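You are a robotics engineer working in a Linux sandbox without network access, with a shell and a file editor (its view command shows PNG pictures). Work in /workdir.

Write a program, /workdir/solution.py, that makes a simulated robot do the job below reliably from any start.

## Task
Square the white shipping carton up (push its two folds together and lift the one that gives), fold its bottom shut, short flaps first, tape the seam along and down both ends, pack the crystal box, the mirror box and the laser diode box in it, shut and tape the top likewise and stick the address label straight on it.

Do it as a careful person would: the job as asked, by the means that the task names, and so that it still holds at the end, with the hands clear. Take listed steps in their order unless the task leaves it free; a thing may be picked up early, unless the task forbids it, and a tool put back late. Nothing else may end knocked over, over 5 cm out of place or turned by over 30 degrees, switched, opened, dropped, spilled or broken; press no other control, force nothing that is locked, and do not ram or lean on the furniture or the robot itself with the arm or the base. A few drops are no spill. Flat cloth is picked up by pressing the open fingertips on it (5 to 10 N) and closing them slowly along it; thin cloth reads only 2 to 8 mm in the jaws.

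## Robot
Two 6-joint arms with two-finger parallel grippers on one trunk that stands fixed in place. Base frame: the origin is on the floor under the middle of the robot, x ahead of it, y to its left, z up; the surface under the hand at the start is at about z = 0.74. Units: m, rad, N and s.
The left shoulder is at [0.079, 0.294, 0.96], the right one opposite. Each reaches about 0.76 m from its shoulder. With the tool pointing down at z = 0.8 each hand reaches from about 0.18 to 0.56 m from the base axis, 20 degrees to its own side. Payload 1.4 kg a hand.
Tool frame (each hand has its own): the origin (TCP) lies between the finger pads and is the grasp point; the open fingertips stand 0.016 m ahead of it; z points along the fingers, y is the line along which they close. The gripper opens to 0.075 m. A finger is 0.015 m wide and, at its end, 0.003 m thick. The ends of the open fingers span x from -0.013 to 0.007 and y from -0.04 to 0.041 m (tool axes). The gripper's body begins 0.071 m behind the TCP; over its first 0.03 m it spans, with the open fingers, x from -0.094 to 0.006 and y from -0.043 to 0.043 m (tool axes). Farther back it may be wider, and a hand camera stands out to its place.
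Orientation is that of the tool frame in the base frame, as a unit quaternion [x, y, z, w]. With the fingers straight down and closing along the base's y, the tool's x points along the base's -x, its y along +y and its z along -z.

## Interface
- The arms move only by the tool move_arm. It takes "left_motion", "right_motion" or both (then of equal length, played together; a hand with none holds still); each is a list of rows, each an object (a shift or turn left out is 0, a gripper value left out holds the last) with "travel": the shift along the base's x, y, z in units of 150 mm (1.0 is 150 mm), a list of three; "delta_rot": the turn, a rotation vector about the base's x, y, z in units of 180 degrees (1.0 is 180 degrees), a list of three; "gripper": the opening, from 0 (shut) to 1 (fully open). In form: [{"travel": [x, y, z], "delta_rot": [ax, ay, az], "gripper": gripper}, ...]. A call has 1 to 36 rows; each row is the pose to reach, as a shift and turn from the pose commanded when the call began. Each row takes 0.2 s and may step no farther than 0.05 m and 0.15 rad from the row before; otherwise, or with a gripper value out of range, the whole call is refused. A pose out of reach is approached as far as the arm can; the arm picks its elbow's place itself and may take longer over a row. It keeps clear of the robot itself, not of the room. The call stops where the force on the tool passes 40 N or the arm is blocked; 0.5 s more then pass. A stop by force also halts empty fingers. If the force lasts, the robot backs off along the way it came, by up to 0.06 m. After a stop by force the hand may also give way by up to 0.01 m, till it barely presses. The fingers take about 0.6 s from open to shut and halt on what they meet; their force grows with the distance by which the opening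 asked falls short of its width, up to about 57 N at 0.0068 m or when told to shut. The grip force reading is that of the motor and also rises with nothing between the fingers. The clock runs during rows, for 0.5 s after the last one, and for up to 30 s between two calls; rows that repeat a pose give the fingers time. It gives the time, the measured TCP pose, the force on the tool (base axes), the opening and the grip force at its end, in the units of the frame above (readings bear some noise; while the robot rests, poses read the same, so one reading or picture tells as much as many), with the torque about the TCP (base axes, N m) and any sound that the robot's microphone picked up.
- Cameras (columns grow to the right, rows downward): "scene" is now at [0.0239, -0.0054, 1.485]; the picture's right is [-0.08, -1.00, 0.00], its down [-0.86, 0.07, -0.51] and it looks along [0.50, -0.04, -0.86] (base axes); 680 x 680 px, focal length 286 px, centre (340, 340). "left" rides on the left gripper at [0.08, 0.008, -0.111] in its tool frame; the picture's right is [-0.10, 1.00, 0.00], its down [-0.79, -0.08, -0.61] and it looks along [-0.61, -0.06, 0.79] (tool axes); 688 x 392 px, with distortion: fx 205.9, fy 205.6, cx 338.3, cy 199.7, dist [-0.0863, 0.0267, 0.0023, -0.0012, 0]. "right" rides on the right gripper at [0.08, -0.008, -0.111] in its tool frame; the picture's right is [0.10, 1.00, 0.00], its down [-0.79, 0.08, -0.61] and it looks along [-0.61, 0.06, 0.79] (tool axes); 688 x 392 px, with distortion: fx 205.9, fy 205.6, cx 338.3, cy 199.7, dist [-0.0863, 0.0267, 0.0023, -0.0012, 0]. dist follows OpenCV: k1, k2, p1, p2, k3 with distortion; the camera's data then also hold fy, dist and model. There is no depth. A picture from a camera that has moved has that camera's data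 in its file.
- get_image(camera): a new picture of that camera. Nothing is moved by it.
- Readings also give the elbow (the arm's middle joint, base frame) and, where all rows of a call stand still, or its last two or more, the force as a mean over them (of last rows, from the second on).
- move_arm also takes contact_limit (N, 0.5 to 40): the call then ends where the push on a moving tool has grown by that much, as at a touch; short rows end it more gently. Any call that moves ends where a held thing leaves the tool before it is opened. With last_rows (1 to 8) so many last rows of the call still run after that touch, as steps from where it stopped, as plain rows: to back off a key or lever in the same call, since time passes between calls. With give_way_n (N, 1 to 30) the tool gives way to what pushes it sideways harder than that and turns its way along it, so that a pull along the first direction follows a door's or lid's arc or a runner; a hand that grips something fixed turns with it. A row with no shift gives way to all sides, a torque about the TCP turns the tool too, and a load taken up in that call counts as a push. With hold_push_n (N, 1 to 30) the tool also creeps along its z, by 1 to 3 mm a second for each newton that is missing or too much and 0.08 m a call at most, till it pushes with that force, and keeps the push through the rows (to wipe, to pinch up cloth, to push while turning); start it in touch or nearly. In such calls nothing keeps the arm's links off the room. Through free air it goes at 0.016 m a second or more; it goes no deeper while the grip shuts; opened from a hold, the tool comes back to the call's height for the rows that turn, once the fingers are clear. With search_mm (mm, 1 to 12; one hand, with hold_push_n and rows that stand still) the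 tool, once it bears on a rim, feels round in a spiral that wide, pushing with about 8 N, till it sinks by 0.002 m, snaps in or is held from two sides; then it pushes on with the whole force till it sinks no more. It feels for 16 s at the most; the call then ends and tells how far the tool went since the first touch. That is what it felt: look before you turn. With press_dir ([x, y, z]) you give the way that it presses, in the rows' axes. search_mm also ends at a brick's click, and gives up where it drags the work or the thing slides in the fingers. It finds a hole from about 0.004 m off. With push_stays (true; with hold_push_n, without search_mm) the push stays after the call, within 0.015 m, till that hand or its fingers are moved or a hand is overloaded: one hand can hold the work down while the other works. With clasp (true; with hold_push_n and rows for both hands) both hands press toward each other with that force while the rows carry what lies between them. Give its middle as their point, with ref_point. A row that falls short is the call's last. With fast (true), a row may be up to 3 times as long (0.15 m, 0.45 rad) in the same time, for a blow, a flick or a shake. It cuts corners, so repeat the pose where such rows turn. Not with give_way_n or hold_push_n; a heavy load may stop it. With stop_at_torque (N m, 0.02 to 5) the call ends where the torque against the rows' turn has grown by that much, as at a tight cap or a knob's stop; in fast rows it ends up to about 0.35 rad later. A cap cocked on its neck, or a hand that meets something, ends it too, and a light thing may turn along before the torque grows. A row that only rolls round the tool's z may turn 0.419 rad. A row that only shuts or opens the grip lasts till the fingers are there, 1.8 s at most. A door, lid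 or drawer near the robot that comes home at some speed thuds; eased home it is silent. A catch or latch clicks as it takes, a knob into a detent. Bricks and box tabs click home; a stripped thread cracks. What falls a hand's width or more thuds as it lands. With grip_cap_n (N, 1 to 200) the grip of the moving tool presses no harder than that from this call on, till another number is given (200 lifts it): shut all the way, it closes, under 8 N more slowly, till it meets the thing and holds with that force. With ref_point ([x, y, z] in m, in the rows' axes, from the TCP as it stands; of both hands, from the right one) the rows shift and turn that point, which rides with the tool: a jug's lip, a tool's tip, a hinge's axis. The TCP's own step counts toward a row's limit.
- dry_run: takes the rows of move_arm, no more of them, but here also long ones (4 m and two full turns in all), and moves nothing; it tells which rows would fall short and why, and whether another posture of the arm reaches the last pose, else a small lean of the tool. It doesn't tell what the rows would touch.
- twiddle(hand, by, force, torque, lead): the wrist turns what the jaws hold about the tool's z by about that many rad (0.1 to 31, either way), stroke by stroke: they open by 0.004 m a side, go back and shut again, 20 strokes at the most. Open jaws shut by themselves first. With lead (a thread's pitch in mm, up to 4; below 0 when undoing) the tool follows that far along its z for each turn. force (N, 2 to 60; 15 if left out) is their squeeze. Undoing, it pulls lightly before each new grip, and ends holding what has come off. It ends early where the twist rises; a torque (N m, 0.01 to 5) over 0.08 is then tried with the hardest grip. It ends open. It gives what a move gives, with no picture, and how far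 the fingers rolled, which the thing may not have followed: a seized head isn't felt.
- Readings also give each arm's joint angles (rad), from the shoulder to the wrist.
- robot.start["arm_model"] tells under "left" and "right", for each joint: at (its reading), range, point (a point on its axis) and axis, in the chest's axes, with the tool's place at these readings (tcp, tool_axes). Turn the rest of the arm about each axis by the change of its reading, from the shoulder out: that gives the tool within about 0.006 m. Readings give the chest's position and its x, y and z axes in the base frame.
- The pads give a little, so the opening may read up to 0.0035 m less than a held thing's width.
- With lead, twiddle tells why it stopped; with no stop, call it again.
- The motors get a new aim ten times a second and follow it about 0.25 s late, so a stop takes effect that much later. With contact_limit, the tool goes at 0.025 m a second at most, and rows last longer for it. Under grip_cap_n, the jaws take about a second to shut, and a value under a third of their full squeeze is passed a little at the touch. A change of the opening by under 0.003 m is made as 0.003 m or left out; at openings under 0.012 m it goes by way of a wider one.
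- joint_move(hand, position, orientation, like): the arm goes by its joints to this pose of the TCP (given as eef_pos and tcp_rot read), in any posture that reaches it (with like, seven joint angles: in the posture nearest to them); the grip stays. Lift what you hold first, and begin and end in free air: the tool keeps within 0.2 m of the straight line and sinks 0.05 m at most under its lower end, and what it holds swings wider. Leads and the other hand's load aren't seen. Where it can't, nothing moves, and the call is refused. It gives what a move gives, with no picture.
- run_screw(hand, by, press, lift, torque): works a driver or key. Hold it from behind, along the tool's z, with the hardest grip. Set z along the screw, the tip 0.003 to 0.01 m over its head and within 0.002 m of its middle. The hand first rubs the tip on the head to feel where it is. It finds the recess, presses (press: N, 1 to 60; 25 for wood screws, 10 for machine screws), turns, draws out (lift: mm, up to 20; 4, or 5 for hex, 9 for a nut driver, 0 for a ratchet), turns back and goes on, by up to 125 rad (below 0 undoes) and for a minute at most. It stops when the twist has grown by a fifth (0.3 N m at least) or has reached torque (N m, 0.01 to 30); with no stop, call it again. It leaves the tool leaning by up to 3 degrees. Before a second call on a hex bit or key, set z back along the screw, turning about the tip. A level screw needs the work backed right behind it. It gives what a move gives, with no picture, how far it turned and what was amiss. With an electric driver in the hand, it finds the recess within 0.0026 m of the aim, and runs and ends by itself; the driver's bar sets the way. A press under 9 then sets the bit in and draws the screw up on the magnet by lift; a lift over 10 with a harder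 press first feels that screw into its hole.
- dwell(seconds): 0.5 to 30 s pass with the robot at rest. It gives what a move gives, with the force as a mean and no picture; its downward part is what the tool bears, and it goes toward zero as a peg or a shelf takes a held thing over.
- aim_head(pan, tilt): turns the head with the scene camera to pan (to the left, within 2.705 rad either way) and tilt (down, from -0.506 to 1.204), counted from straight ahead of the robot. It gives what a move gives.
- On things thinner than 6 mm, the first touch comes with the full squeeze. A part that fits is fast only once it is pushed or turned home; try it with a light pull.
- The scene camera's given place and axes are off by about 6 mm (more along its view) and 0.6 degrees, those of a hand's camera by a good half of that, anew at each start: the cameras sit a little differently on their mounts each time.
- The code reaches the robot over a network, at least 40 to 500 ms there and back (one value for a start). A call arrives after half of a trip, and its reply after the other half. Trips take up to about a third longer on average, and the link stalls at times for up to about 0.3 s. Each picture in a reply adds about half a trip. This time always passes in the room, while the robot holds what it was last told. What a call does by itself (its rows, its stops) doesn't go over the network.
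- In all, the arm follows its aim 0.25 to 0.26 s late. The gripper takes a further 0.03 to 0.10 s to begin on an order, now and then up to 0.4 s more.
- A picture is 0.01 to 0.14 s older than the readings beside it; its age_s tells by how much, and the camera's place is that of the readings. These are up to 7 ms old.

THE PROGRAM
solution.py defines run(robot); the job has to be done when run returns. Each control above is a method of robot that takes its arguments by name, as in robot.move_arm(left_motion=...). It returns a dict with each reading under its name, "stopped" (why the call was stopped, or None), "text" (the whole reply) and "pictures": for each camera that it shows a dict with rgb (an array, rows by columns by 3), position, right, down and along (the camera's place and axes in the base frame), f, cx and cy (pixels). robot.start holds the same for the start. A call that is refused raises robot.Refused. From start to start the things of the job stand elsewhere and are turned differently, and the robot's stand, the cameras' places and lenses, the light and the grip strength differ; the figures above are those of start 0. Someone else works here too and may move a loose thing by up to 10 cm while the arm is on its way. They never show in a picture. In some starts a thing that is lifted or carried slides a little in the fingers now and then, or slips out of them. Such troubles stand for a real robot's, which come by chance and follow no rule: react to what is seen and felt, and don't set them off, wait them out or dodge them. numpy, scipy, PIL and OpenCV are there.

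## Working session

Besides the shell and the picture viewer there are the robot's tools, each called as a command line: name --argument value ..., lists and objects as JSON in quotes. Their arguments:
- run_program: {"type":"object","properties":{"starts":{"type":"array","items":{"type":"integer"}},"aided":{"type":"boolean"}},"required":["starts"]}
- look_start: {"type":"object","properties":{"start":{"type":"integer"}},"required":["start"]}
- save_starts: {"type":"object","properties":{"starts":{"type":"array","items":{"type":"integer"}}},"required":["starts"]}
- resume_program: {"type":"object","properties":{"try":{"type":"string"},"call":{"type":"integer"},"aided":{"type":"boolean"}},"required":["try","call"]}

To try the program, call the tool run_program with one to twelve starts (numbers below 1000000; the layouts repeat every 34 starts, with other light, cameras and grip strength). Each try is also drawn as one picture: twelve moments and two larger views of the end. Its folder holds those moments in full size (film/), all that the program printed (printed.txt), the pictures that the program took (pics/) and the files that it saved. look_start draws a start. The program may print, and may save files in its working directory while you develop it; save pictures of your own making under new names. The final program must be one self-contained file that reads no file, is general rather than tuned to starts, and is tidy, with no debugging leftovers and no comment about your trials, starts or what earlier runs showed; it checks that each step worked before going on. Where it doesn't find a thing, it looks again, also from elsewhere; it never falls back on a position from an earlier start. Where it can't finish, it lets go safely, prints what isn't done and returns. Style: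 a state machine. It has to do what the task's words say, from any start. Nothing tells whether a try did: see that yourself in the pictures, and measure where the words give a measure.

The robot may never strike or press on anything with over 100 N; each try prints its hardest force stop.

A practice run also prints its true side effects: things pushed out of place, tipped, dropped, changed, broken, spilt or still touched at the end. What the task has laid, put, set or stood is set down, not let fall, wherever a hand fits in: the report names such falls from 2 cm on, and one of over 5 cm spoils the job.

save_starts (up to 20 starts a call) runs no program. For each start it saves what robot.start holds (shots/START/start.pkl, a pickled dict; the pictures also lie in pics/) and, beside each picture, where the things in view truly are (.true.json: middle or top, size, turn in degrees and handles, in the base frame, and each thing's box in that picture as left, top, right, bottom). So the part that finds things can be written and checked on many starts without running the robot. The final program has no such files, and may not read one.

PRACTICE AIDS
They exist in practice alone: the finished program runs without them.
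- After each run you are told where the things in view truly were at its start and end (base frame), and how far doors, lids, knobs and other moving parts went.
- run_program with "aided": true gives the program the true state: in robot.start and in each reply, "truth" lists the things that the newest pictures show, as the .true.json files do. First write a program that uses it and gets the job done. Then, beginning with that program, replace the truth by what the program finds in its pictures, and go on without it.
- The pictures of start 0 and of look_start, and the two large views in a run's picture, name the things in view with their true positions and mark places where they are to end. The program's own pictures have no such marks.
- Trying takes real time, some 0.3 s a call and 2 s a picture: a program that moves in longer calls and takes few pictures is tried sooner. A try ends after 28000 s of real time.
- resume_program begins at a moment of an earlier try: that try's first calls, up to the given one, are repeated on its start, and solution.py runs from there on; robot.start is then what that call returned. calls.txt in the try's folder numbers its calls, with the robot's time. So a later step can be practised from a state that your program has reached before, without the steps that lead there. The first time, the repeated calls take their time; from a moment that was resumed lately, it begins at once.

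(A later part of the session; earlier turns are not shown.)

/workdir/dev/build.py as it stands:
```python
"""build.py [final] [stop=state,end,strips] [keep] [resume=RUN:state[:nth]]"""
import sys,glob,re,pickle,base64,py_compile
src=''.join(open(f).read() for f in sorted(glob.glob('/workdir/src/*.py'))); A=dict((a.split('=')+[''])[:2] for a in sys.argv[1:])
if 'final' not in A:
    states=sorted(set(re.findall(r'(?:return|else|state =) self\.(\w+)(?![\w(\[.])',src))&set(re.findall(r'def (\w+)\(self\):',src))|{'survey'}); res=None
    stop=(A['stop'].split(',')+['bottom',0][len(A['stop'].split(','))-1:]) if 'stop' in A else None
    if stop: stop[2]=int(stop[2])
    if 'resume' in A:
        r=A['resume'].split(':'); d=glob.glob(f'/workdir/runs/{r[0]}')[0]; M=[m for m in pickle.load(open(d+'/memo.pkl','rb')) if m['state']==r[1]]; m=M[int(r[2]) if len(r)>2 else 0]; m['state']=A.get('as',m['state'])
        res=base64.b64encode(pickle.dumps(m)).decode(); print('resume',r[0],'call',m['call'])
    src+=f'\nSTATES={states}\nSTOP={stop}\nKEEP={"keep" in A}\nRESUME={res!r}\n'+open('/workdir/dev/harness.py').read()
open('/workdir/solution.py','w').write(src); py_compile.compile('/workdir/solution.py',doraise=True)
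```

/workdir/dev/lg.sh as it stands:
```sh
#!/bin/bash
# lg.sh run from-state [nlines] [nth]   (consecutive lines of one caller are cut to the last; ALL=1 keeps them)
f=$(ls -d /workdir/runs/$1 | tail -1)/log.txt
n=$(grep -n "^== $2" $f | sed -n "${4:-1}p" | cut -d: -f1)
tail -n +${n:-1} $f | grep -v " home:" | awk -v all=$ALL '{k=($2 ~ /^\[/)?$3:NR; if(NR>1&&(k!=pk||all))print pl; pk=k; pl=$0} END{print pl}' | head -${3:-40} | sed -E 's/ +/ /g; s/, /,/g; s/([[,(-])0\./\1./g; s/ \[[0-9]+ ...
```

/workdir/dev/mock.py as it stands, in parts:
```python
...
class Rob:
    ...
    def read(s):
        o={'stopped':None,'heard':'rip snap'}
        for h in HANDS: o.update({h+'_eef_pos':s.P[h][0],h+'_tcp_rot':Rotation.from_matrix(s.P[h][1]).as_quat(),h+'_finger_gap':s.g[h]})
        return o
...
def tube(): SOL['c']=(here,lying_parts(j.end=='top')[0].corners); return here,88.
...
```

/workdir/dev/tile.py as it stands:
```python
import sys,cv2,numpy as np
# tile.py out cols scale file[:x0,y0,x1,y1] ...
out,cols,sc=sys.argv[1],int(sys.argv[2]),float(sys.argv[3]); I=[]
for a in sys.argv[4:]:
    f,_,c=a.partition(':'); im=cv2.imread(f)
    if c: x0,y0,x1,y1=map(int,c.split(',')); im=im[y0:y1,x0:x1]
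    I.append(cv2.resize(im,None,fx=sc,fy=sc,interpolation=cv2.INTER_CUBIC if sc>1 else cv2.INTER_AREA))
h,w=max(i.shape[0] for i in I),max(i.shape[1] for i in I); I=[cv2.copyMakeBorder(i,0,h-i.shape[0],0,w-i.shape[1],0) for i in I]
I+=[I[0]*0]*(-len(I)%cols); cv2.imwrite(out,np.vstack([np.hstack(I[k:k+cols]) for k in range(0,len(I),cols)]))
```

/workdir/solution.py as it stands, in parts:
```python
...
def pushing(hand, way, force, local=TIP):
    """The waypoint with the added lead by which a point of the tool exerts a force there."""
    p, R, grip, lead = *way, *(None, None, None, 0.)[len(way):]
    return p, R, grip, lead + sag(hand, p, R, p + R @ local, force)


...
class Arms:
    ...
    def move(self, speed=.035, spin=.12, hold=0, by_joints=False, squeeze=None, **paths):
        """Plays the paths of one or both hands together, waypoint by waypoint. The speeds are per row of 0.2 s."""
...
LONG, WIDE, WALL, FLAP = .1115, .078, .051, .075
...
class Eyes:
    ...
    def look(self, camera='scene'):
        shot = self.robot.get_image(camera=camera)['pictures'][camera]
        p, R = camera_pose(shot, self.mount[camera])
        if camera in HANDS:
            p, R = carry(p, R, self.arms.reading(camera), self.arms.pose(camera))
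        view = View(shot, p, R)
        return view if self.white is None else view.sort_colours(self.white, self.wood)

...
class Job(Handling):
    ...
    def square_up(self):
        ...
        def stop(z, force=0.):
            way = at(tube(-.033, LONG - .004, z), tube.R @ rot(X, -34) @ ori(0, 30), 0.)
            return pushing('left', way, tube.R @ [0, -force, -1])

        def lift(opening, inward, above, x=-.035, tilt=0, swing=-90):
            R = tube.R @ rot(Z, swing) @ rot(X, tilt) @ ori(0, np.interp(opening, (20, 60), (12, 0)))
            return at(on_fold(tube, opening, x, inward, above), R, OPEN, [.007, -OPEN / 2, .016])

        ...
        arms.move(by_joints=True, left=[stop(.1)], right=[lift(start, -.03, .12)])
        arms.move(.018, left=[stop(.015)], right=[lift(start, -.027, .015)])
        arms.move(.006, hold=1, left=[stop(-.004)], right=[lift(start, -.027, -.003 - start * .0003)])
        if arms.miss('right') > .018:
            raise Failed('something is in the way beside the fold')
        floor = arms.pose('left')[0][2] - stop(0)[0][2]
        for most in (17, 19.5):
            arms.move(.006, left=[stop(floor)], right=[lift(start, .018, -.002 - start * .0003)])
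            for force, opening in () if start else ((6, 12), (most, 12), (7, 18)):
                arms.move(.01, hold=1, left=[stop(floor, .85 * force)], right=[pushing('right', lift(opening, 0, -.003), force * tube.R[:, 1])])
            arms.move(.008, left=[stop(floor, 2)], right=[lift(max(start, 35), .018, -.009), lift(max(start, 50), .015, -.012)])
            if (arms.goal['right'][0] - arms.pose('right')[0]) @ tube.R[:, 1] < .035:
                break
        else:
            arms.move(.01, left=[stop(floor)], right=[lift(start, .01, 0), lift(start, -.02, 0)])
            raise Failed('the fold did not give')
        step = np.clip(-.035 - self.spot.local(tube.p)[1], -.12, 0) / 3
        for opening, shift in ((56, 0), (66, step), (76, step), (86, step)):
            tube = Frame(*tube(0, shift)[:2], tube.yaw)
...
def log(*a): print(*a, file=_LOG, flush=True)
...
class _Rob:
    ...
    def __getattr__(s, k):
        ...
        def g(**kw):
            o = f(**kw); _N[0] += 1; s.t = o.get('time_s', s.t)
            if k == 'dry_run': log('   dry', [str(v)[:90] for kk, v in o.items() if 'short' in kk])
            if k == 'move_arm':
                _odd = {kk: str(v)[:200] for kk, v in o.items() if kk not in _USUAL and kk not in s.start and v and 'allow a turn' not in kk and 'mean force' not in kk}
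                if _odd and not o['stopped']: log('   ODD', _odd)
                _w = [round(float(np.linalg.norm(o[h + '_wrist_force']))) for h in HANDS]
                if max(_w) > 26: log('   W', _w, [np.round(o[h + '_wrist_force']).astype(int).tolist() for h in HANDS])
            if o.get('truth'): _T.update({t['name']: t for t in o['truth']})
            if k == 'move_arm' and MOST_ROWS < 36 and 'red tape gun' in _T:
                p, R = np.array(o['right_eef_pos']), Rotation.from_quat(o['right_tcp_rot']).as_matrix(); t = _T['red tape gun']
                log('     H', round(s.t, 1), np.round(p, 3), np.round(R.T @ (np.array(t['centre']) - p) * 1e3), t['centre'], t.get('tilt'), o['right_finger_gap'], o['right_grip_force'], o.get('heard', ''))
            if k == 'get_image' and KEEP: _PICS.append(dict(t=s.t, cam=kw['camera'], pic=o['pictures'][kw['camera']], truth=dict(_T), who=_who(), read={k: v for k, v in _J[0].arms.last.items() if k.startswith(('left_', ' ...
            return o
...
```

```bash
cd /workdir && ALL=1 dev/lg.sh "123*" 'square_up' 40 1 | grep -v ODD | tail -n +5 | cut -c1-200; python3 dev/build.py stop=fold_short_flaps,bottom,0 resume=122_start54:check_square:3
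```

```text
 66 :1234 l e[-5,6,-7] F[0,0,0] g0 r e[2,-1,3] F[0,0,-2] g75 | C[.41,-.111,.742] y-88 w2
 67 :1235 l e[-5,5,6] F[7,-10,-16] g0 r e[2,0,3] F[0,0,-2] g75 | C[.41,-.111,.742] y-88 w2
 68 :1240 l e[-5,5,1] F[4,-6,-8] g0 r e[4,-18,3] F[0,3,-1] g75 | C[.411,-.101,.742] y-88 w2
 69 :1242 l e[-5,3,2] F[4,-11,-9] g0 r e[3,4,-1] F[-1,6,1] g75 | C[.411,-.097,.75] y-88 t4 w2
 70 :1242 l e[0,0,0] F[0,0,0] g0 r e[0,0,0] F[0,0,0] g75 stopped in row 9 (left hand): the force on the tool passed its limit at 40 N (the readings are from after the sto
!! square_up Failed('the arm was stopped (stopped in row 9 (left hand): the force on the tool passed its limit at 40 N (the readings are from after the stop); the command
 71 :870 r e[-5,12,0] F[0,-2,-1] g75 | C[.412,-.145,.742] y-86 w2
 72 :873 r e[-4,12,0] F[0,-2,-1] g75 | C[.412,-.145,.742] y-86 w2
 73 :875 r e[-8,15,-6] a5 F[0,-3,3] g75 | C[.412,-.145,.742] y-86 w2
 75 :870 l e[4,10,-3] F[0,-3,-2] g0 | C[.412,-.145,.742] y-86 w2
 76 :873 l e[5,6,1] F[1,-3,-3] g12 | C[.412,-.145,.742] y-86 w2
 77 :875 l e[-4,44,-33] a11 F[-2,-5,5] g12 LAG55 | C[.412,-.145,.742] y-86 w2
== check_square bottom call 78 t 144 | C[.412,-.145,.742] y-86 w2
== slide_flat bottom call 79 t 144 | C[.412,-.145,.742] y-86 w2
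 ? find_flat (.418,-.217,4.5) T(.412,-.145,4.0)
 81 :1150 l e[0,4,4] F[0,-1,-1] g0 r e[-2,2,0] F[0,0,0] g0 | C[.412,-.145,.742] y-86 w2
 82 :1151 l e[0,1,5] F[0,0,-2] g0 r e[0,2,1] F[0,0,-1] g0 | C[.412,-.145,.742] y-86 w2
 83 :1152 l e[-4,5,1] F[0,0,-5] g0 r e[-5,2,2] F[0,0,-5] g0 | C[.412,-.145,.742] y-86 w2
 84 :1153 l e[0,1,0] F[0,0,-4] g0 r e[0,1,0] F[0,0,-4] g0 | C[.412,-.145,.742] y-86 w2
 85 :1153 l e[-1,-8,0] F[0,1,-4] g0 r e[2,-7,1] F[0,1,-4] g0 | C[.412,-.145,.742] y-86 w2
 86 :1153 l e[2,-6,0] F[0,1,-4] g0 r e[2,-5,0] F[0,1,-4] g0 | C[.414,-.134,.742] y-87 w2
resume 122_start54 call 154
```

```bash
cd /workdir && for k in 2 3 4; do ALL=1 dev/lg.sh "123*" 'square_up' 12 $k | grep -v ODD | head -9 | cut -c1-150; done; ls runs/123_start54/film; sed -n '/def square_up/,/def press_top/p' src/62_setup.py | head -20
```

```text
== square_up bottom call 94 t 167 | C[.414,-.102,.742] y-90 w2
 ? find_tube False None T(.414,-.102,.0)
 ? find_flat (.414,-.176,.6) T(.414,-.102,.0)
 96 :1233 l e[-6,6,-4] F[2,-2,-3] g0 r e[-2,2,-1] F[0,0,1] g75 | C[.414,-.102,.742] y-90 w2
 97 :1234 l e[-7,6,-4] F[2,-3,-4] g0 r e[0,3,0] F[0,0,0] g75 | C[.414,-.102,.742] y-90 w2
 98 :1235 l e[-8,6,6] F[8,-11,-17] g0 r e[1,3,3] F[0,0,-2] g75 | C[.414,-.102,.742] y-90 w2
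 99 :1240 l e[-8,6,1] F[5,-7,-10] g0 r e[4,-19,3] a5 F[0,3,-1] g75 | C[.415,-.093,.742] y-90 w2
== square_up bottom call 125 t 222 | C[.413,-.096,.742] y-90 w2
 ? find_tube False None T(.413,-.096,.0)
 ? find_flat (.413,-.170,.3) T(.413,-.096,.0)
 127 :1233 l e[-5,0,-2] F[1,0,-2] g0 r e[-3,1,1] F[0,0,-1] g75 | C[.413,-.096,.742] y-90 w2
 128 :1234 l e[-7,-1,-2] F[1,-1,-2] g0 r e[0,0,3] F[0,0,-2] g75 | C[.413,-.096,.742] y-90 w2
 129 :1235 l e[-8,0,6] F[6,-7,-12] g0 r e[0,0,4] F[0,0,-2] g75 | C[.413,-.096,.742] y-90 w2
 130 :1240 l e[-8,0,1] F[3,-3,-5] g0 r e[2,-20,3] F[0,3,-1] g75 | C[.414,-.089,.742] y-90 w2
== square_up bottom call 156 t 277 | C[.415,-.1,.742] y-90 w2
 ? find_tube False None T(.415,-.100,.0)
 ? find_flat (.415,-.174,.2) T(.415,-.100,.0)
 158 :1233 l e[-1,5,-3] F[1,-2,-2] g0 r e[-4,3,1] F[0,0,-1] g75 | C[.415,-.1,.742] y-90 w2
 159 :1234 l e[-4,5,-4] F[1,-2,-3] g0 r e[-2,1,2] F[0,0,-1] g75 | C[.415,-.1,.742] y-90 w2
 160 :1235 l e[-4,5,6] F[6,-9,-14] g0 r e[0,2,3] F[0,0,-2] g75 | C[.415,-.1,.742] y-90 w2
 161 :1240 l e[-4,5,0] F[3,-5,-7] g0 r e[2,-18,3] a5 F[0,3,-1] g75 | C[.417,-.09,.742] y-90 w2
00_111s.png
01_120s.png
02_144s.png
03_162s.png
04_179s.png
05_199s.png
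06_222s.png
07_235s.png
08_255s.png
09_293s.png
10_310s.png
11_333s.png
    def square_up(self):
        """Pushes the folds together and lifts the right one, which gives; then swings one finger over the tube's top.

        As it opens, the tube is slid to the right, away from the feeder.
        """
        arms, (tube, start) = self.arms, self.find_tube(or_flat=True)

        def stop(z, force=0.):
            way = at(tube(-.033, LONG - .004, z), tube.R @ rot(X, -34) @ ori(0, 30), 0.)
            return pushing('left', way, tube.R @ [0, -force, -1])

        def lift(opening, inward, above, x=-.035, tilt=0, swing=-90):
            R = tube.R @ rot(Z, swing) @ rot(X, tilt) @ ori(0, np.interp(opening, (20, 60), (12, 0)))
            return at(on_fold(tube, opening, x, inward, above), R, OPEN, [.007, -OPEN / 2, .016])

        tube = Frame(*tube(0, .012)[:2], tube.yaw)
        arms.move(by_joints=True, left=[stop(.1)], right=[lift(start, -.03, .12)])
        arms.move(.018, left=[stop(.015)], right=[lift(start, -.027, .015)])
        arms.move(.006, hold=1, left=[stop(-.004)], right=[lift(start, -.027, -.003 - start * .0003)])
        if arms.miss('right') > .018:
```

```bash
cd /workdir && for k in 2 3 4; do ALL=1 dev/lg.sh "123*" 'square_up' 16 $k | grep -v ODD | sed -n 8,11p | cut -c1-130; done; grep -n "stop" runs/123_start54/calls.txt | head -5; python3 dev/tile.py /tmp/t.png 2 1 runs/123_start54/film/01_120s.png runs/123_start54/film/07_235s.png; python3 -c "
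from PIL import Image; print(Image.open('/tmp/t.png').size)"
```

```text
 100 :1242 l e[-8,4,2] F[5,-12,-10] g0 r e[1,4,-3] F[-1,6,2] g75 | C[.415,-.088,.745] y-90 t2 w7
 101 :1242 l e[0,0,0] F[0,0,0] g0 r e[0,0,0] F[0,0,0] g75 stopped in row 9 (left hand): the force on the tool passed its limit at 
!! square_up Failed('the arm was stopped (stopped in row 9 (left hand): the force on the tool passed its limit at 40 N (the readin
 131 :1242 l e[-9,-2,2] F[3,-8,-6] g0 r e[2,0,1] F[0,6,-1] g75 | C[.415,-.088,.745] y-90 t2 w9
 132 :1242 l e[0,0,0] F[0,0,0] g0 r e[0,0,0] F[0,0,0] g75 stopped in row 9 (left hand): the force on the tool passed its limit at 
!! square_up Failed('the arm was stopped (stopped in row 9 (left hand): the force on the tool passed its limit at 40 N (the readin
 162 :1242 l e[-4,3,2] F[3,-10,-7] g0 r e[0,5,-2] F[0,6,1] g75 | C[.417,-.086,.743] y-90 t1 w11
 163 :1242 l e[0,0,0] F[0,0,0] g0 r e[0,0,0] F[0,0,0] g75 stopped in row 9 (left hand): the force on the tool passed its limit at 
!! square_up Failed('the arm was stopped (stopped in row 9 (left hand): the force on the tool passed its limit at 40 N (the readin
(1280, 400)
```

View /tmp/t.png

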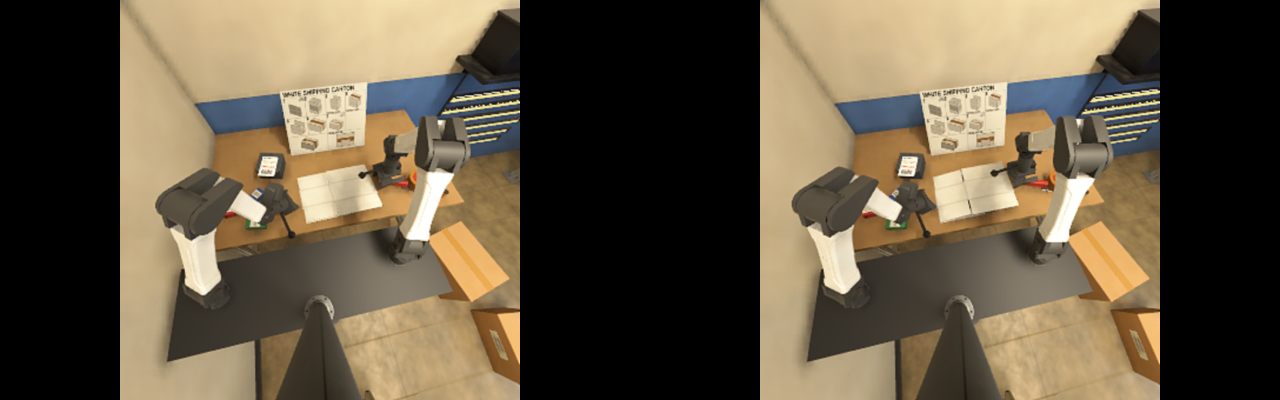

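```bash
cd /workdir && python3 dev/build.py stop=check_square,bottom,0 resume=117_start54:square_up && python3 - <<'E'
s=open('solution.py').read()
s=s.replace('if max(_w) > 26:','if max(_w) > 6:')
a="""            for force, opening in () if start else ((6, 12), (most, 12), (7, 18)):
                arms.move(.01, hold=1, left=[stop(floor, .85 * force)], right=[pushing('right', lift(opening, 0, -.003), force * tube.R[:, 1])])
"""
b="""            for force, opening in [(f,12) for f in (6,10,12,13,14,15,16,17,18)]:
                try:
                    arms.move(.01, hold=1, left=[stop(floor, .85 * force)], right=[pushing('right', lift(opening, 0, -.003), force * tube.R[:, 1])])
                finally:
                    log('   J', np.round(arms.last['left_joint angles'],2), np.round(arms.last['left_eef_pos'],3), np.round(arms.last['right_eef_pos'],3), arms.last['left_moment'], arms.last['left_grip_force'], arms.last['left_finger_gap'])
                    if arms.last['stopped']: log('   TEXT', arms.last['text'][:900].replace('\\n',' | '))
                    if force>=12: self.eyes.look('left')
"""
assert a in s
open('solution.py','w').write(s.replace(a,b))
E
```

```text
resume 117_start54 call 63
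```

resume_program --try "117_start54" --call 63 --aided true

```text
start 54: the program ran to its end; ended at 154 s after 27 calls; force stops 1, the hardest at 40 N; side effects: none; picture: runs/124_start54/film.png
truly, at the start (base frame, m): white shipping carton middle [0.41, -0.111, 0.742], turned -88.0 degrees; crystal box middle [0.315, 0.209, 0.757], turned 171.0 degrees; white shipping carton inside top [0.365, -0.113, 0.818], turned -88.0 degrees; mirror box middle [0.371, 0.118, 0.757], turned -10.0 degrees; laser diode box middle [0.462, 0.199, 0.755], turned 42.0 degrees; address label middle [0.578, 0.125, 0.815], turned -105.0 degrees; white shipping carton left bottom flap middle [0.324, -0.079, 0.748], turned to 0.0 degrees (shut 90.0, open 0.0); white shipping carton front bottom flap middle [0.321, -0.114, 0.742], turned to 0.0 degrees (shut 90.0, open 0.0); white shipping carton left wall middle [0.409, -0.076, 0.748], turned to 2.0 degrees (shut 90.0, open 0.0); white shipping carton back bottom flap middle [0.326, -0.264, 0.751], turned to 0.0 degrees (shut 90.0, open 0.0); white shipping carton back wall middle [0.415, -0.261, 0.751], turned to 178.0 degrees (shut 90.0, open 0.0); white shipping carton left top flap middle [0.493, -0.073, 0.748], turned to 0.0 degrees (shut 90.0, open 0.0); white shipping carton front top flap middle [0.498, -0.108, 0.742], turned to 0.0 degrees (shut 90.0, open 0.0); white shipping carton back top flap middle [0.503, -0.258, 0.751], turned to 0.0 degrees (shut 90.0, open 0.0); label feeder middle [0.604, 0.119, 0.777], turned -105.0 degrees
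truly, at the end (base frame, m): white shipping carton middle [0.385, -0.116, 0.742], turned -99.0 degrees; crystal box middle [0.315, 0.209, 0.757], turned 171.0 degrees; white shipping carton inside top [0.34, -0.11, 0.818], turned -99.0 degrees; mirror box middle [0.403, 0.329, 0.757], turned -85.0 degrees; laser diode box middle [0.462, 0.199, 0.755], turned 42.0 degrees; address label middle [0.578, 0.125, 0.815], turned -105.0 degrees; red tape gun middle [0.383, -0.55, 0.769], turned -110.0 degrees; white shipping carton right bottom flap middle [0.273, -0.286, 0.745], turned to 0.8 degrees (shut 90.0, open 0.0); white shipping carton back bottom flap middle [0.274, -0.251, 0.751], turned to -0.5 degrees (shut 90.0, open 0.0); white shipping carton back wall middle [0.362, -0.265, 0.751], turned to 178.0 degrees (shut 90.0, open 0.0); white shipping carton back top flap middle [0.45, -0.278, 0.751], turned to 0.1 degrees (shut 90.0, open 0.0)
truly, parts that move: white shipping carton left bottom flap turns from 90 (shut) to 0 (open) degrees: 0 at the start, -1.4 to 0 on the way, -1 at the end; white shipping carton front bottom flap turns from 90 (shut) to 0 (open) degrees: 0 at the start, 0 to 2.2 on the way, 1 at the end; white shipping carton left wall turns from 90 (shut) to 0 (open) degrees: 2 at the start, 2 to 15.4 on the way, 2 at the end; white shipping carton back bottom flap turns from 90 (shut) to 0 (open) degrees: 0 at the start, -0.7 to 0 on the way, -0.5 at the end; white shipping carton back wall turns from 90 (shut) to 0 (open) degrees: 178 at the start, 164.6 to 178 on the way, 178 at the end; white shipping carton left top flap turns from 90 (shut) to 0 (open) degrees: 0 at the start, 0 to 0.1 on the way, 0.1 at the end; white shipping carton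 front top flap turns from 90 (shut) to 0 (open) degrees: 0 at the start, 0 to 0.1 on the way, 0 at the end; white shipping carton back top flap turns from 90 (shut) to 0 (open) degrees: 0 at the start, 0 to 0.1 on the way, 0.1 at the end
square_up: the arm was stopped (stopped in row 2 (left hand): the force on the tool passed its limit at 40 N (the readings are from after the stop); the commanded pose is now the measured one)
The job is at its end.
```

```bash
cd /workdir && d=$(ls -d runs/*_start54 | tail -1); echo $d; grep -v ODD $d/log.txt | sed -E 's/ +/ /g; s/, /,/g; s/([[,( -])0\./\1./g' | cut -c1-900 | sed -n 9,42p; ls $d/pics | grep png | tr '\n' ' '
```

```text
runs/124_start54
 68 [123] square_up:1240 l e[-6,5,1] a1 F[4,-6,-9] g0 m33 r e[5,-17,3] a4 F[0,3,-1] g75 m39 | C[.411,-.101,.742] y-88 t0 w2
 W [12,8] [[-4,10,6],[2,-8,-1]]
 69 [125] square_up:1243 l e[-6,3,2] a2 F[4,-11,-9] g0 m33 r e[3,4,-1] a2 F[-1,6,1] g75 m41 | C[.411,-.097,.75] y-88 t4 w2
 J [ .62 .59 . 2.41 -.63 1.43 .94] [.355 .016 .76 ] [ .425 -.358 .785] [.14,.01,.01] 38.4 .0
 W [16,12] [[-3,14,7],[1,-12,0]]
 70 [126] square_up:1243 l e[-6,2,3] a2 F[4,-15,-9] g0 m33 LAG64 r e[5,6,3] a3 F[-1,10,-1] g75 m41 LAG67 | C[.412,-.097,.751] y-88 t5 w2
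 J [ .62 .59 . 2.42 -.65 1.42 .94] [.355 .015 .761] [ .427 -.356 .788] [.21,.1,.03] 38.4 .0
 W [18,15] [[-2,16,6],[-2,-14,2]]
 71 [128] square_up:1243 l e[-6,1,4] a2 F[4,-17,-9] g0 m33 LAG77 r e[6,8,4] a4 F[-1,12,-2] g75 m41 LAG79 | C[.412,-.096,.752] y-88 t5 w2
 J [ .62 .6 . 2.42 -.66 1.42 .94] [.356 .014 .762] [ .428 -.355 .79 ] [.23,.04,.0] 37.8 .0
 W [18,16] [[-3,17,6],[1,-16,1]]
 73 [130] square_up:1243 l e[-6,1,4] a2 F[4,-18,-9] g0 m33 LAG83 r e[7,8,5] a4 F[-1,13,-2] g75 m41 LAG86 | C[.412,-.096,.753] y-88 t5 w2
 J [ .62 .6 . 2.42 -.66 1.41 .95] [.356 .014 .762] [ .429 -.354 .791] [.25,.07,.01] 38.2 .0
 W [20,18] [[-5,19,4],[2,-18,1]]
 75 [132] square_up:1243 l e[-6,0,4] a2 F[4,-18,-8] g0 m33 LAG90 r e[9,9,8] a5 F[-1,14,-3] g75 m41 LAG92 | C[.413,-.096,.754] y-87 t6 w2
 J [ .62 .6 . 2.42 -.67 1.41 .95] [.356 .014 .762] [ .431 -.353 .793] [.32,-.12,.11] 37.8 .0
 W [20,19] [[-3,19,5],[3,-19,1]]
 77 [134] square_up:1243 l e[-6,0,4] a3 F[4,-19,-8] g0 m33 LAG96 r e[9,10,8] a6 F[-1,15,-3] g75 m41 LAG98 | C[.413,-.096,.754] y-87 t6 w2
 J [ .62 .6 . 2.42 -.67 1.41 .95] [.356 .013 .762] [ .431 -.353 .793] [.3,-.02,.09] 38.4 .0
 W [23,20] [[-4,22,6],[4,-20,3]]
 79 [135] square_up:1243 l e[-6,-1,4] a3 F[4,-20,-8] g0 m33 LAG102 r e[9,12,8] a6 F[-1,15,-4] g75 m41 LAG103 | C[.414,-.097,.744] y-87 t2 w15
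 J [ .62 .6 . 2.42 -.68 1.4 .95] [.355 .012 .762] [ .431 -.35 .794] [.26,.02,-.01] 38.1 .0
 81 [137] square_up:1243 l e[0,0,0] a0 F[0,0,0] g0 m31 r e[0,0,0] a0 F[0,0,0] g75 m44 stopped in row 2 (left hand): the force on the tool passed its limit at 40 N (the readings are from after the stop); the commanded pose is now the measured one | C[.413,-.097,.742] y-88 t0 w2
 J [ .61 .6 . 2.42 -.67 1.41 .94] [.358 .018 .759] [ .438 -.365 .797] [.02,-.02,.05] 38.5 .0
 TEXT time_s: 137.4 | left_eef_pos: [.3576,.0176,.7592] | left_tcp_rot: [-.122,.912,-.32,.224] | left_wrist_force: [-.3,.7,1.2] | left_moment: [.02,-.02,.05] | left_finger_gap: .0 | left_grip_force: 38.5 | left_joint angles: [.611,.604,.0,2.419,-.674,1.414,.941] | left_elbow: [.1991,.203,1.177] | right_eef_pos: [.4382,-.3647,.7969] | right_tcp_rot: [.684,.723,-.031,.094] | right_wrist_force: [.1,.5,-.7] | right_moment: [-.09,.0,-.01] | right_finger_gap: .0749 | right_grip_force: .0 | right_joint angles: [-.213,.545,.0,1.876,.59,1.721,1.293] | right_elbow: [.213,-.333,1.1859] | left joints allow a turn about the tool's z of: [3.142,-1.047] | right joints allow a turn about the tool's z of: [.698,-3.491] | chest position: [-.0,.0,.9601] | chest axes: [[1.0,.0,.0],[.0,1.0,.0],[.0,.0,1.0]] | head pan,tilt: [-.199,1.101] | stops so far: 1,the
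!! square_up Failed('the arm was stopped (stopped in row 2 (left hand): the force on the tool passed its limit at 40 N (the readings are from after the stop); the commanded pose is now the measured one)')
 83 [139] ease_off:870<recover:1669 r e[-3,11,1] a4 F[0,-2,-1] g75 m44 | C[.408,-.103,.743] y-91 t1 w2
 84 [141] ease_off:873<recover:1669 r e[-3,11,1] a4 F[0,-2,-1] g75 m44 | C[.405,-.106,.744] y-94 t1 w2
 85 [143] ease_off:875<recover:1669 r e[-7,15,-3] a4 F[0,-3,2] g75 m30 | C[.399,-.108,.745] y-97 t1 w2
 86 [146] home:824<recover:1669 r e[-5,14,-1] a4 F[0,-2,2] g75 m12 | C[.396,-.11,.745] y-99 t2 w2
 87 [147] ease_off:870<recover:1669 l e[-1,-2,2] a1 F[0,0,-1] g0 m33 | C[.394,-.112,.745] y-98 t2 w2
 88 [149] ease_off:873<recover:1669 l e[-1,-3,2] a1 F[0,0,-1] g12 m33 | C[.393,-.119,.748] y-100 t3 w3
 89 [151] ease_off:875<recover:1669 l e[-2,-5,1] a2 F[-1,3,2] g12 m21 | C[.385,-.116,.742] y-99 t0 w2
 90 [154] home:824<recover:1669 l e[-3,-7,2] a2 F[0,1,-2] g12 m12 | C[.385,-.116,.742] y-99 t0 w2
081_scene.png 082_scene.png 092_left.png 094_left.png 097_left.png 099_left.png 101_left.png 103_left.png 
```

```bash
cd /workdir && d=runs/124_start54/pics; python3 dev/tile.py /tmp/t.png 3 3 $d/099_left.png:260,130,440,300 $d/101_left.png:260,130,440,300 $d/103_left.png:260,130,440,300
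```

```text
(no output)
```

View /tmp/t.png

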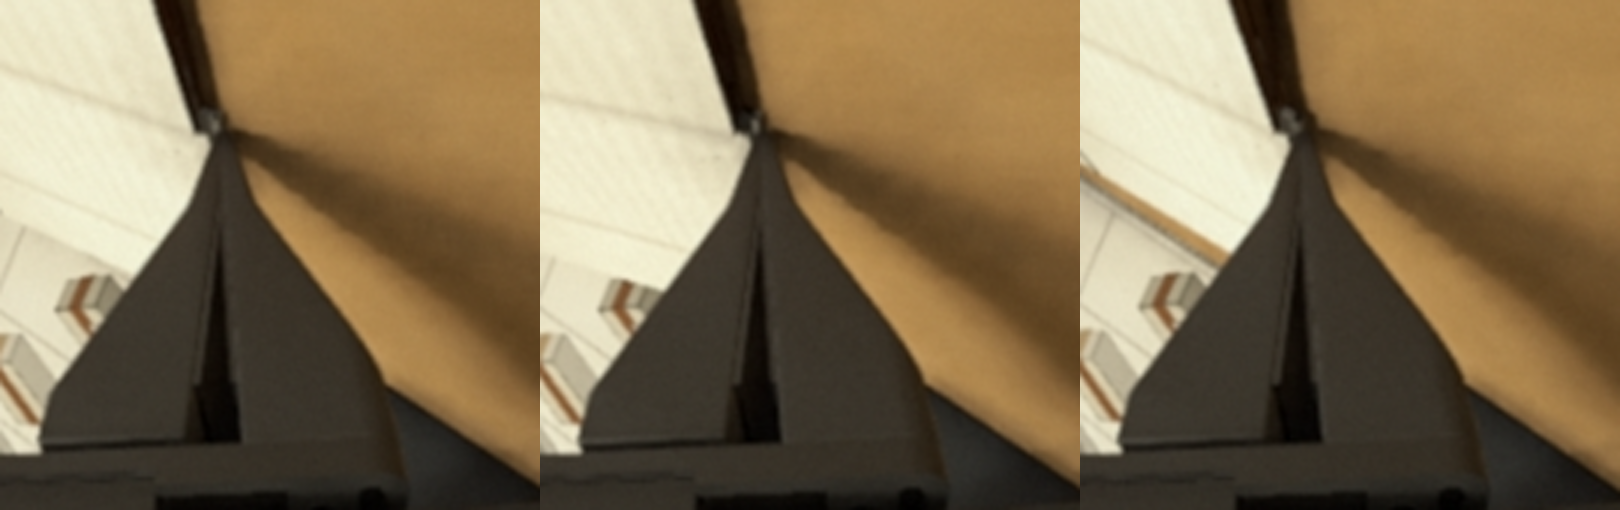

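```bash
cd /workdir && python3 - <<'E'
s=open('solution.py').read()
s=s.replace("tube(-.033, LONG - .004, z)","tube(-.015, LONG - .004, z)").replace("(6,10,12,13,14,15,16,17,18)","(6,12,15,16,17,18,19,20)").replace("if force>=12: self.eyes.look('left')","if force in (15,18): self.eyes.look('left')")
s=s.replace("log('   J'","0 and log('   J'")
open('solution.py','w').write(s)
E
```

```text
(no output)
```

resume_program --try "117_start54" --call 63 --aided true

```text
start 54: the program ran to its end; ended at 168 s after 29 calls; force stops 1, the hardest at 40 N; side effects: none; picture: runs/125_start54/film.png
truly, at the start (base frame, m): white shipping carton middle [0.41, -0.111, 0.742], turned -88.0 degrees; crystal box middle [0.315, 0.209, 0.757], turned 171.0 degrees; white shipping carton inside top [0.365, -0.113, 0.818], turned -88.0 degrees; mirror box middle [0.371, 0.118, 0.757], turned -10.0 degrees; laser diode box middle [0.462, 0.199, 0.755], turned 42.0 degrees; address label middle [0.578, 0.125, 0.815], turned -105.0 degrees; white shipping carton left bottom flap middle [0.324, -0.079, 0.748], turned to 0.0 degrees (shut 90.0, open 0.0); white shipping carton front bottom flap middle [0.321, -0.114, 0.742], turned to 0.0 degrees (shut 90.0, open 0.0); white shipping carton left wall middle [0.409, -0.076, 0.748], turned to 2.0 degrees (shut 90.0, open 0.0); white shipping carton back bottom flap middle [0.326, -0.264, 0.751], turned to 0.0 degrees (shut 90.0, open 0.0); white shipping carton back wall middle [0.415, -0.261, 0.751], turned to 178.0 degrees (shut 90.0, open 0.0); white shipping carton left top flap middle [0.493, -0.073, 0.748], turned to 0.0 degrees (shut 90.0, open 0.0); white shipping carton front top flap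 middle [0.498, -0.108, 0.742], turned to 0.0 degrees (shut 90.0, open 0.0); white shipping carton back top flap middle [0.503, -0.258, 0.751], turned to 0.0 degrees (shut 90.0, open 0.0); label feeder middle [0.604, 0.119, 0.777], turned -105.0 degrees
truly, at the end (base frame, m): white shipping carton middle [0.423, -0.13, 0.742], turned -84.0 degrees; crystal box middle [0.315, 0.209, 0.757], turned 171.0 degrees; white shipping carton inside top [0.379, -0.134, 0.818], turned -84.0 degrees; mirror box middle [0.403, 0.329, 0.757], turned -85.0 degrees; laser diode box middle [0.462, 0.199, 0.755], turned 42.0 degrees; address label middle [0.578, 0.125, 0.815], turned -105.0 degrees; red tape gun middle [0.383, -0.55, 0.769], turned -110.0 degrees; white shipping carton back bottom flap middle [0.349, -0.277, 0.802], turned to 0.1 degrees (shut 90.0, open 0.0); white shipping carton right bottom flap middle [0.357, -0.317, 0.771], turned to 0.7 degrees (shut 90.0, open 0.0); white shipping carton back wall middle [0.437, -0.268, 0.802], turned to 157.8 degrees (shut 90.0, open 0.0); white shipping carton back top flap middle [0.526, -0.259, 0.802], turned to 0.0 degrees (shut 90.0, open 0.0); white shipping carton front bottom flap middle [0.335, -0.139, 0.742], turned to 0.8 degrees (shut 90.0, open 0.0)
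truly, parts that move: white shipping carton left bottom flap turns from 90 (shut) to 0 (open) degrees: 0 at the start, -0.1 to 0 on the way, -0.1 at the end; white shipping carton front bottom flap turns from 90 (shut) to 0 (open) degrees: 0 at the start, 0 to 1.2 on the way, 0.8 at the end; white shipping carton left wall turns from 90 (shut) to 0 (open) degrees: 2 at the start, 2 to 67.3 on the way, 22.2 at the end; white shipping carton back bottom flap turns from 90 (shut) to 0 (open) degrees: 0 at the start, 0 to 0.1 on the way, 0.1 at the end; white shipping carton back wall turns from 90 (shut) to 0 (open) degrees: 178 at the start, 112.7 to 178 on the way, 157.8 at the end; white shipping carton left top flap turns from 90 (shut) to 0 (open) degrees: 0 at the start, 0 to 0 on the way, -0 at the end; white shipping carton front top flap turns from 90 (shut) to 0 (open) degrees: 0 at the start, 0 to 0.5 on the way, 0.5 at the end; white shipping carton back top flap turns from 90 (shut) to 0 (open) degrees: 0 at the start, 0 to 0 on the way, 0 at the end
square_up: the arm was stopped (stopped in row 23 (left hand): the force on the tool passed its limit at 40 N (the readings are from after the stop); the commanded pose is now the measured one)
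The job is at its end.
```

```bash
cd /workdir && d=$(ls -d runs/*_start54 | tail -1); echo $d; ALL=1 dev/lg.sh "${d#runs/}" square_up 70 | grep -v "ODD\|TEXT\|^ W" | sed -n 6,34p | cut -c1-150
```

```text
runs/125_start54
 67 :1235 l e[-5,5,6] F[7,-9,-14] g0 r e[2,0,4] F[0,0,-2] g75 | C[.41,-.111,.742] y-88 w2
 68 :1240 l e[-5,5,1] F[4,-5,-8] g0 r e[5,-17,3] F[0,3,-1] g75 | C[.411,-.101,.742] y-89 w2
 69 :1243 l e[-6,3,2] F[4,-11,-8] g0 r e[3,4,-1] F[-1,6,1] g75 | C[.41,-.097,.75] y-88 t4 w2
 70 :1243 l e[-6,1,4] F[4,-16,-8] g0 LAG75 r e[5,7,4] F[-1,12,-2] g75 LAG79 | C[.412,-.097,.752] y-88 t5 w2
 71 :1243 l e[-6,0,4] F[4,-18,-7] g0 LAG94 r e[5,11,6] a5 F[-1,14,-3] g75 LAG96 | C[.412,-.097,.742] y-88 t1 w15
 73 :1243 l e[-6,-1,5] F[4,-19,-8] g0 LAG100 r e[5,12,8] a5 F[0,15,-4] g75 LAG101 | C[.412,-.097,.743] y-88 t1 w16
 74 :1243 l e[-6,-1,5] F[4,-20,-7] g0 LAG107 r e[5,13,10] a6 F[0,17,-5] g75 LAG107 | C[.412,-.097,.743] y-88 t1 w17
 75 :1243 l e[-5,-1,5] F[4,-21,-7] g0 LAG113 r e[5,13,10] a7 F[0,18,-5] g75 LAG113 | C[.412,-.097,.743] y-88 t1 w17
 77 :1243 l e[-5,-1,5] F[4,-22,-7] g0 LAG119 r e[4,14,11] a7 F[0,19,-6] g75 LAG119 | C[.412,-.097,.743] y-88 t1 w17
 78 :1243 l e[-5,-2,5] F[4,-23,-6] g0 LAG125 r e[4,15,13] a7 F[0,20,-7] g75 LAG124 | C[.412,-.098,.743] y-88 t1 w18
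 79 :1248 l e[-1,3,1] F[2,-5,-5] g0 r e[4,-23,-2] a5 F[0,4,0] g75 | C[.414,-.1,.742] y-89 t1 w44
 80 :1257 l e[-4,8,-11] F[-2,0,3] g0 r e[4,-21,-3] a5 F[0,3,0] g75 | C[.411,-.094,.742] y-89 w49
 81 :1257 l e[-6,21,-11] F[3,-8,-6] g0 r e[4,-17,-3] F[0,3,0] g75 | C[.411,-.094,.742] y-89 w56
 82 :1257 l e[-6,33,-11] a6 F[6,-13,-13] g0 r e[4,-17,-1] F[0,3,0] g75 | C[.411,-.094,.742] y-89 w61
 83 :1257 l e[-7,45,-11] a9 F[8,-17,-20] g0 LAG51 r e[6,-16,1] F[0,3,-1] g75 | C[.411,-.095,.742] y-89 w67
 84 :1258 r e[0,0,0] F[0,0,0] g75 stopped in row 23 (left hand): the force on the tool passed its limit at 40 N (the readings are from after the stop)
!! square_up Failed('the arm was stopped (stopped in row 23 (left hand): the force on the tool passed its limit at 40 N (the readings are from after t
 85 :870 r e[-1,0,0] F[0,0,0] g75 | C[.417,-.095,.743] y-86 w67
 86 :873 r e[-1,0,0] F[0,0,0] g75 | C[.417,-.095,.743] y-86 w67
 87 :875 r e[-2,4,-1] F[0,-1,1] g75 m5 | C[.423,-.13,.742] y-84 w22
 89 :870 l e[0,0,0] F[0,0,0] g0 | C[.423,-.13,.742] y-84 w22
 90 :873 l e[1,-5,3] F[0,1,0] g12 | C[.423,-.13,.742] y-84 w22
 91 :875 l e[-1,-2,-3] F[-1,2,3] g12 | C[.423,-.13,.742] y-84 w22
== check_square bottom call 92 t 168 | C[.423,-.13,.742] y-84 w22
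END C[.423,-.13,.742] y-84 w22 {'left': [-.3,1.7,.2,-.8,2.6,4.3,2.3,-7.7,10.4],'right': [-.3,-1.4,1.6,.7,-.1,-.7,10.3,2.4,-2.6]}
```

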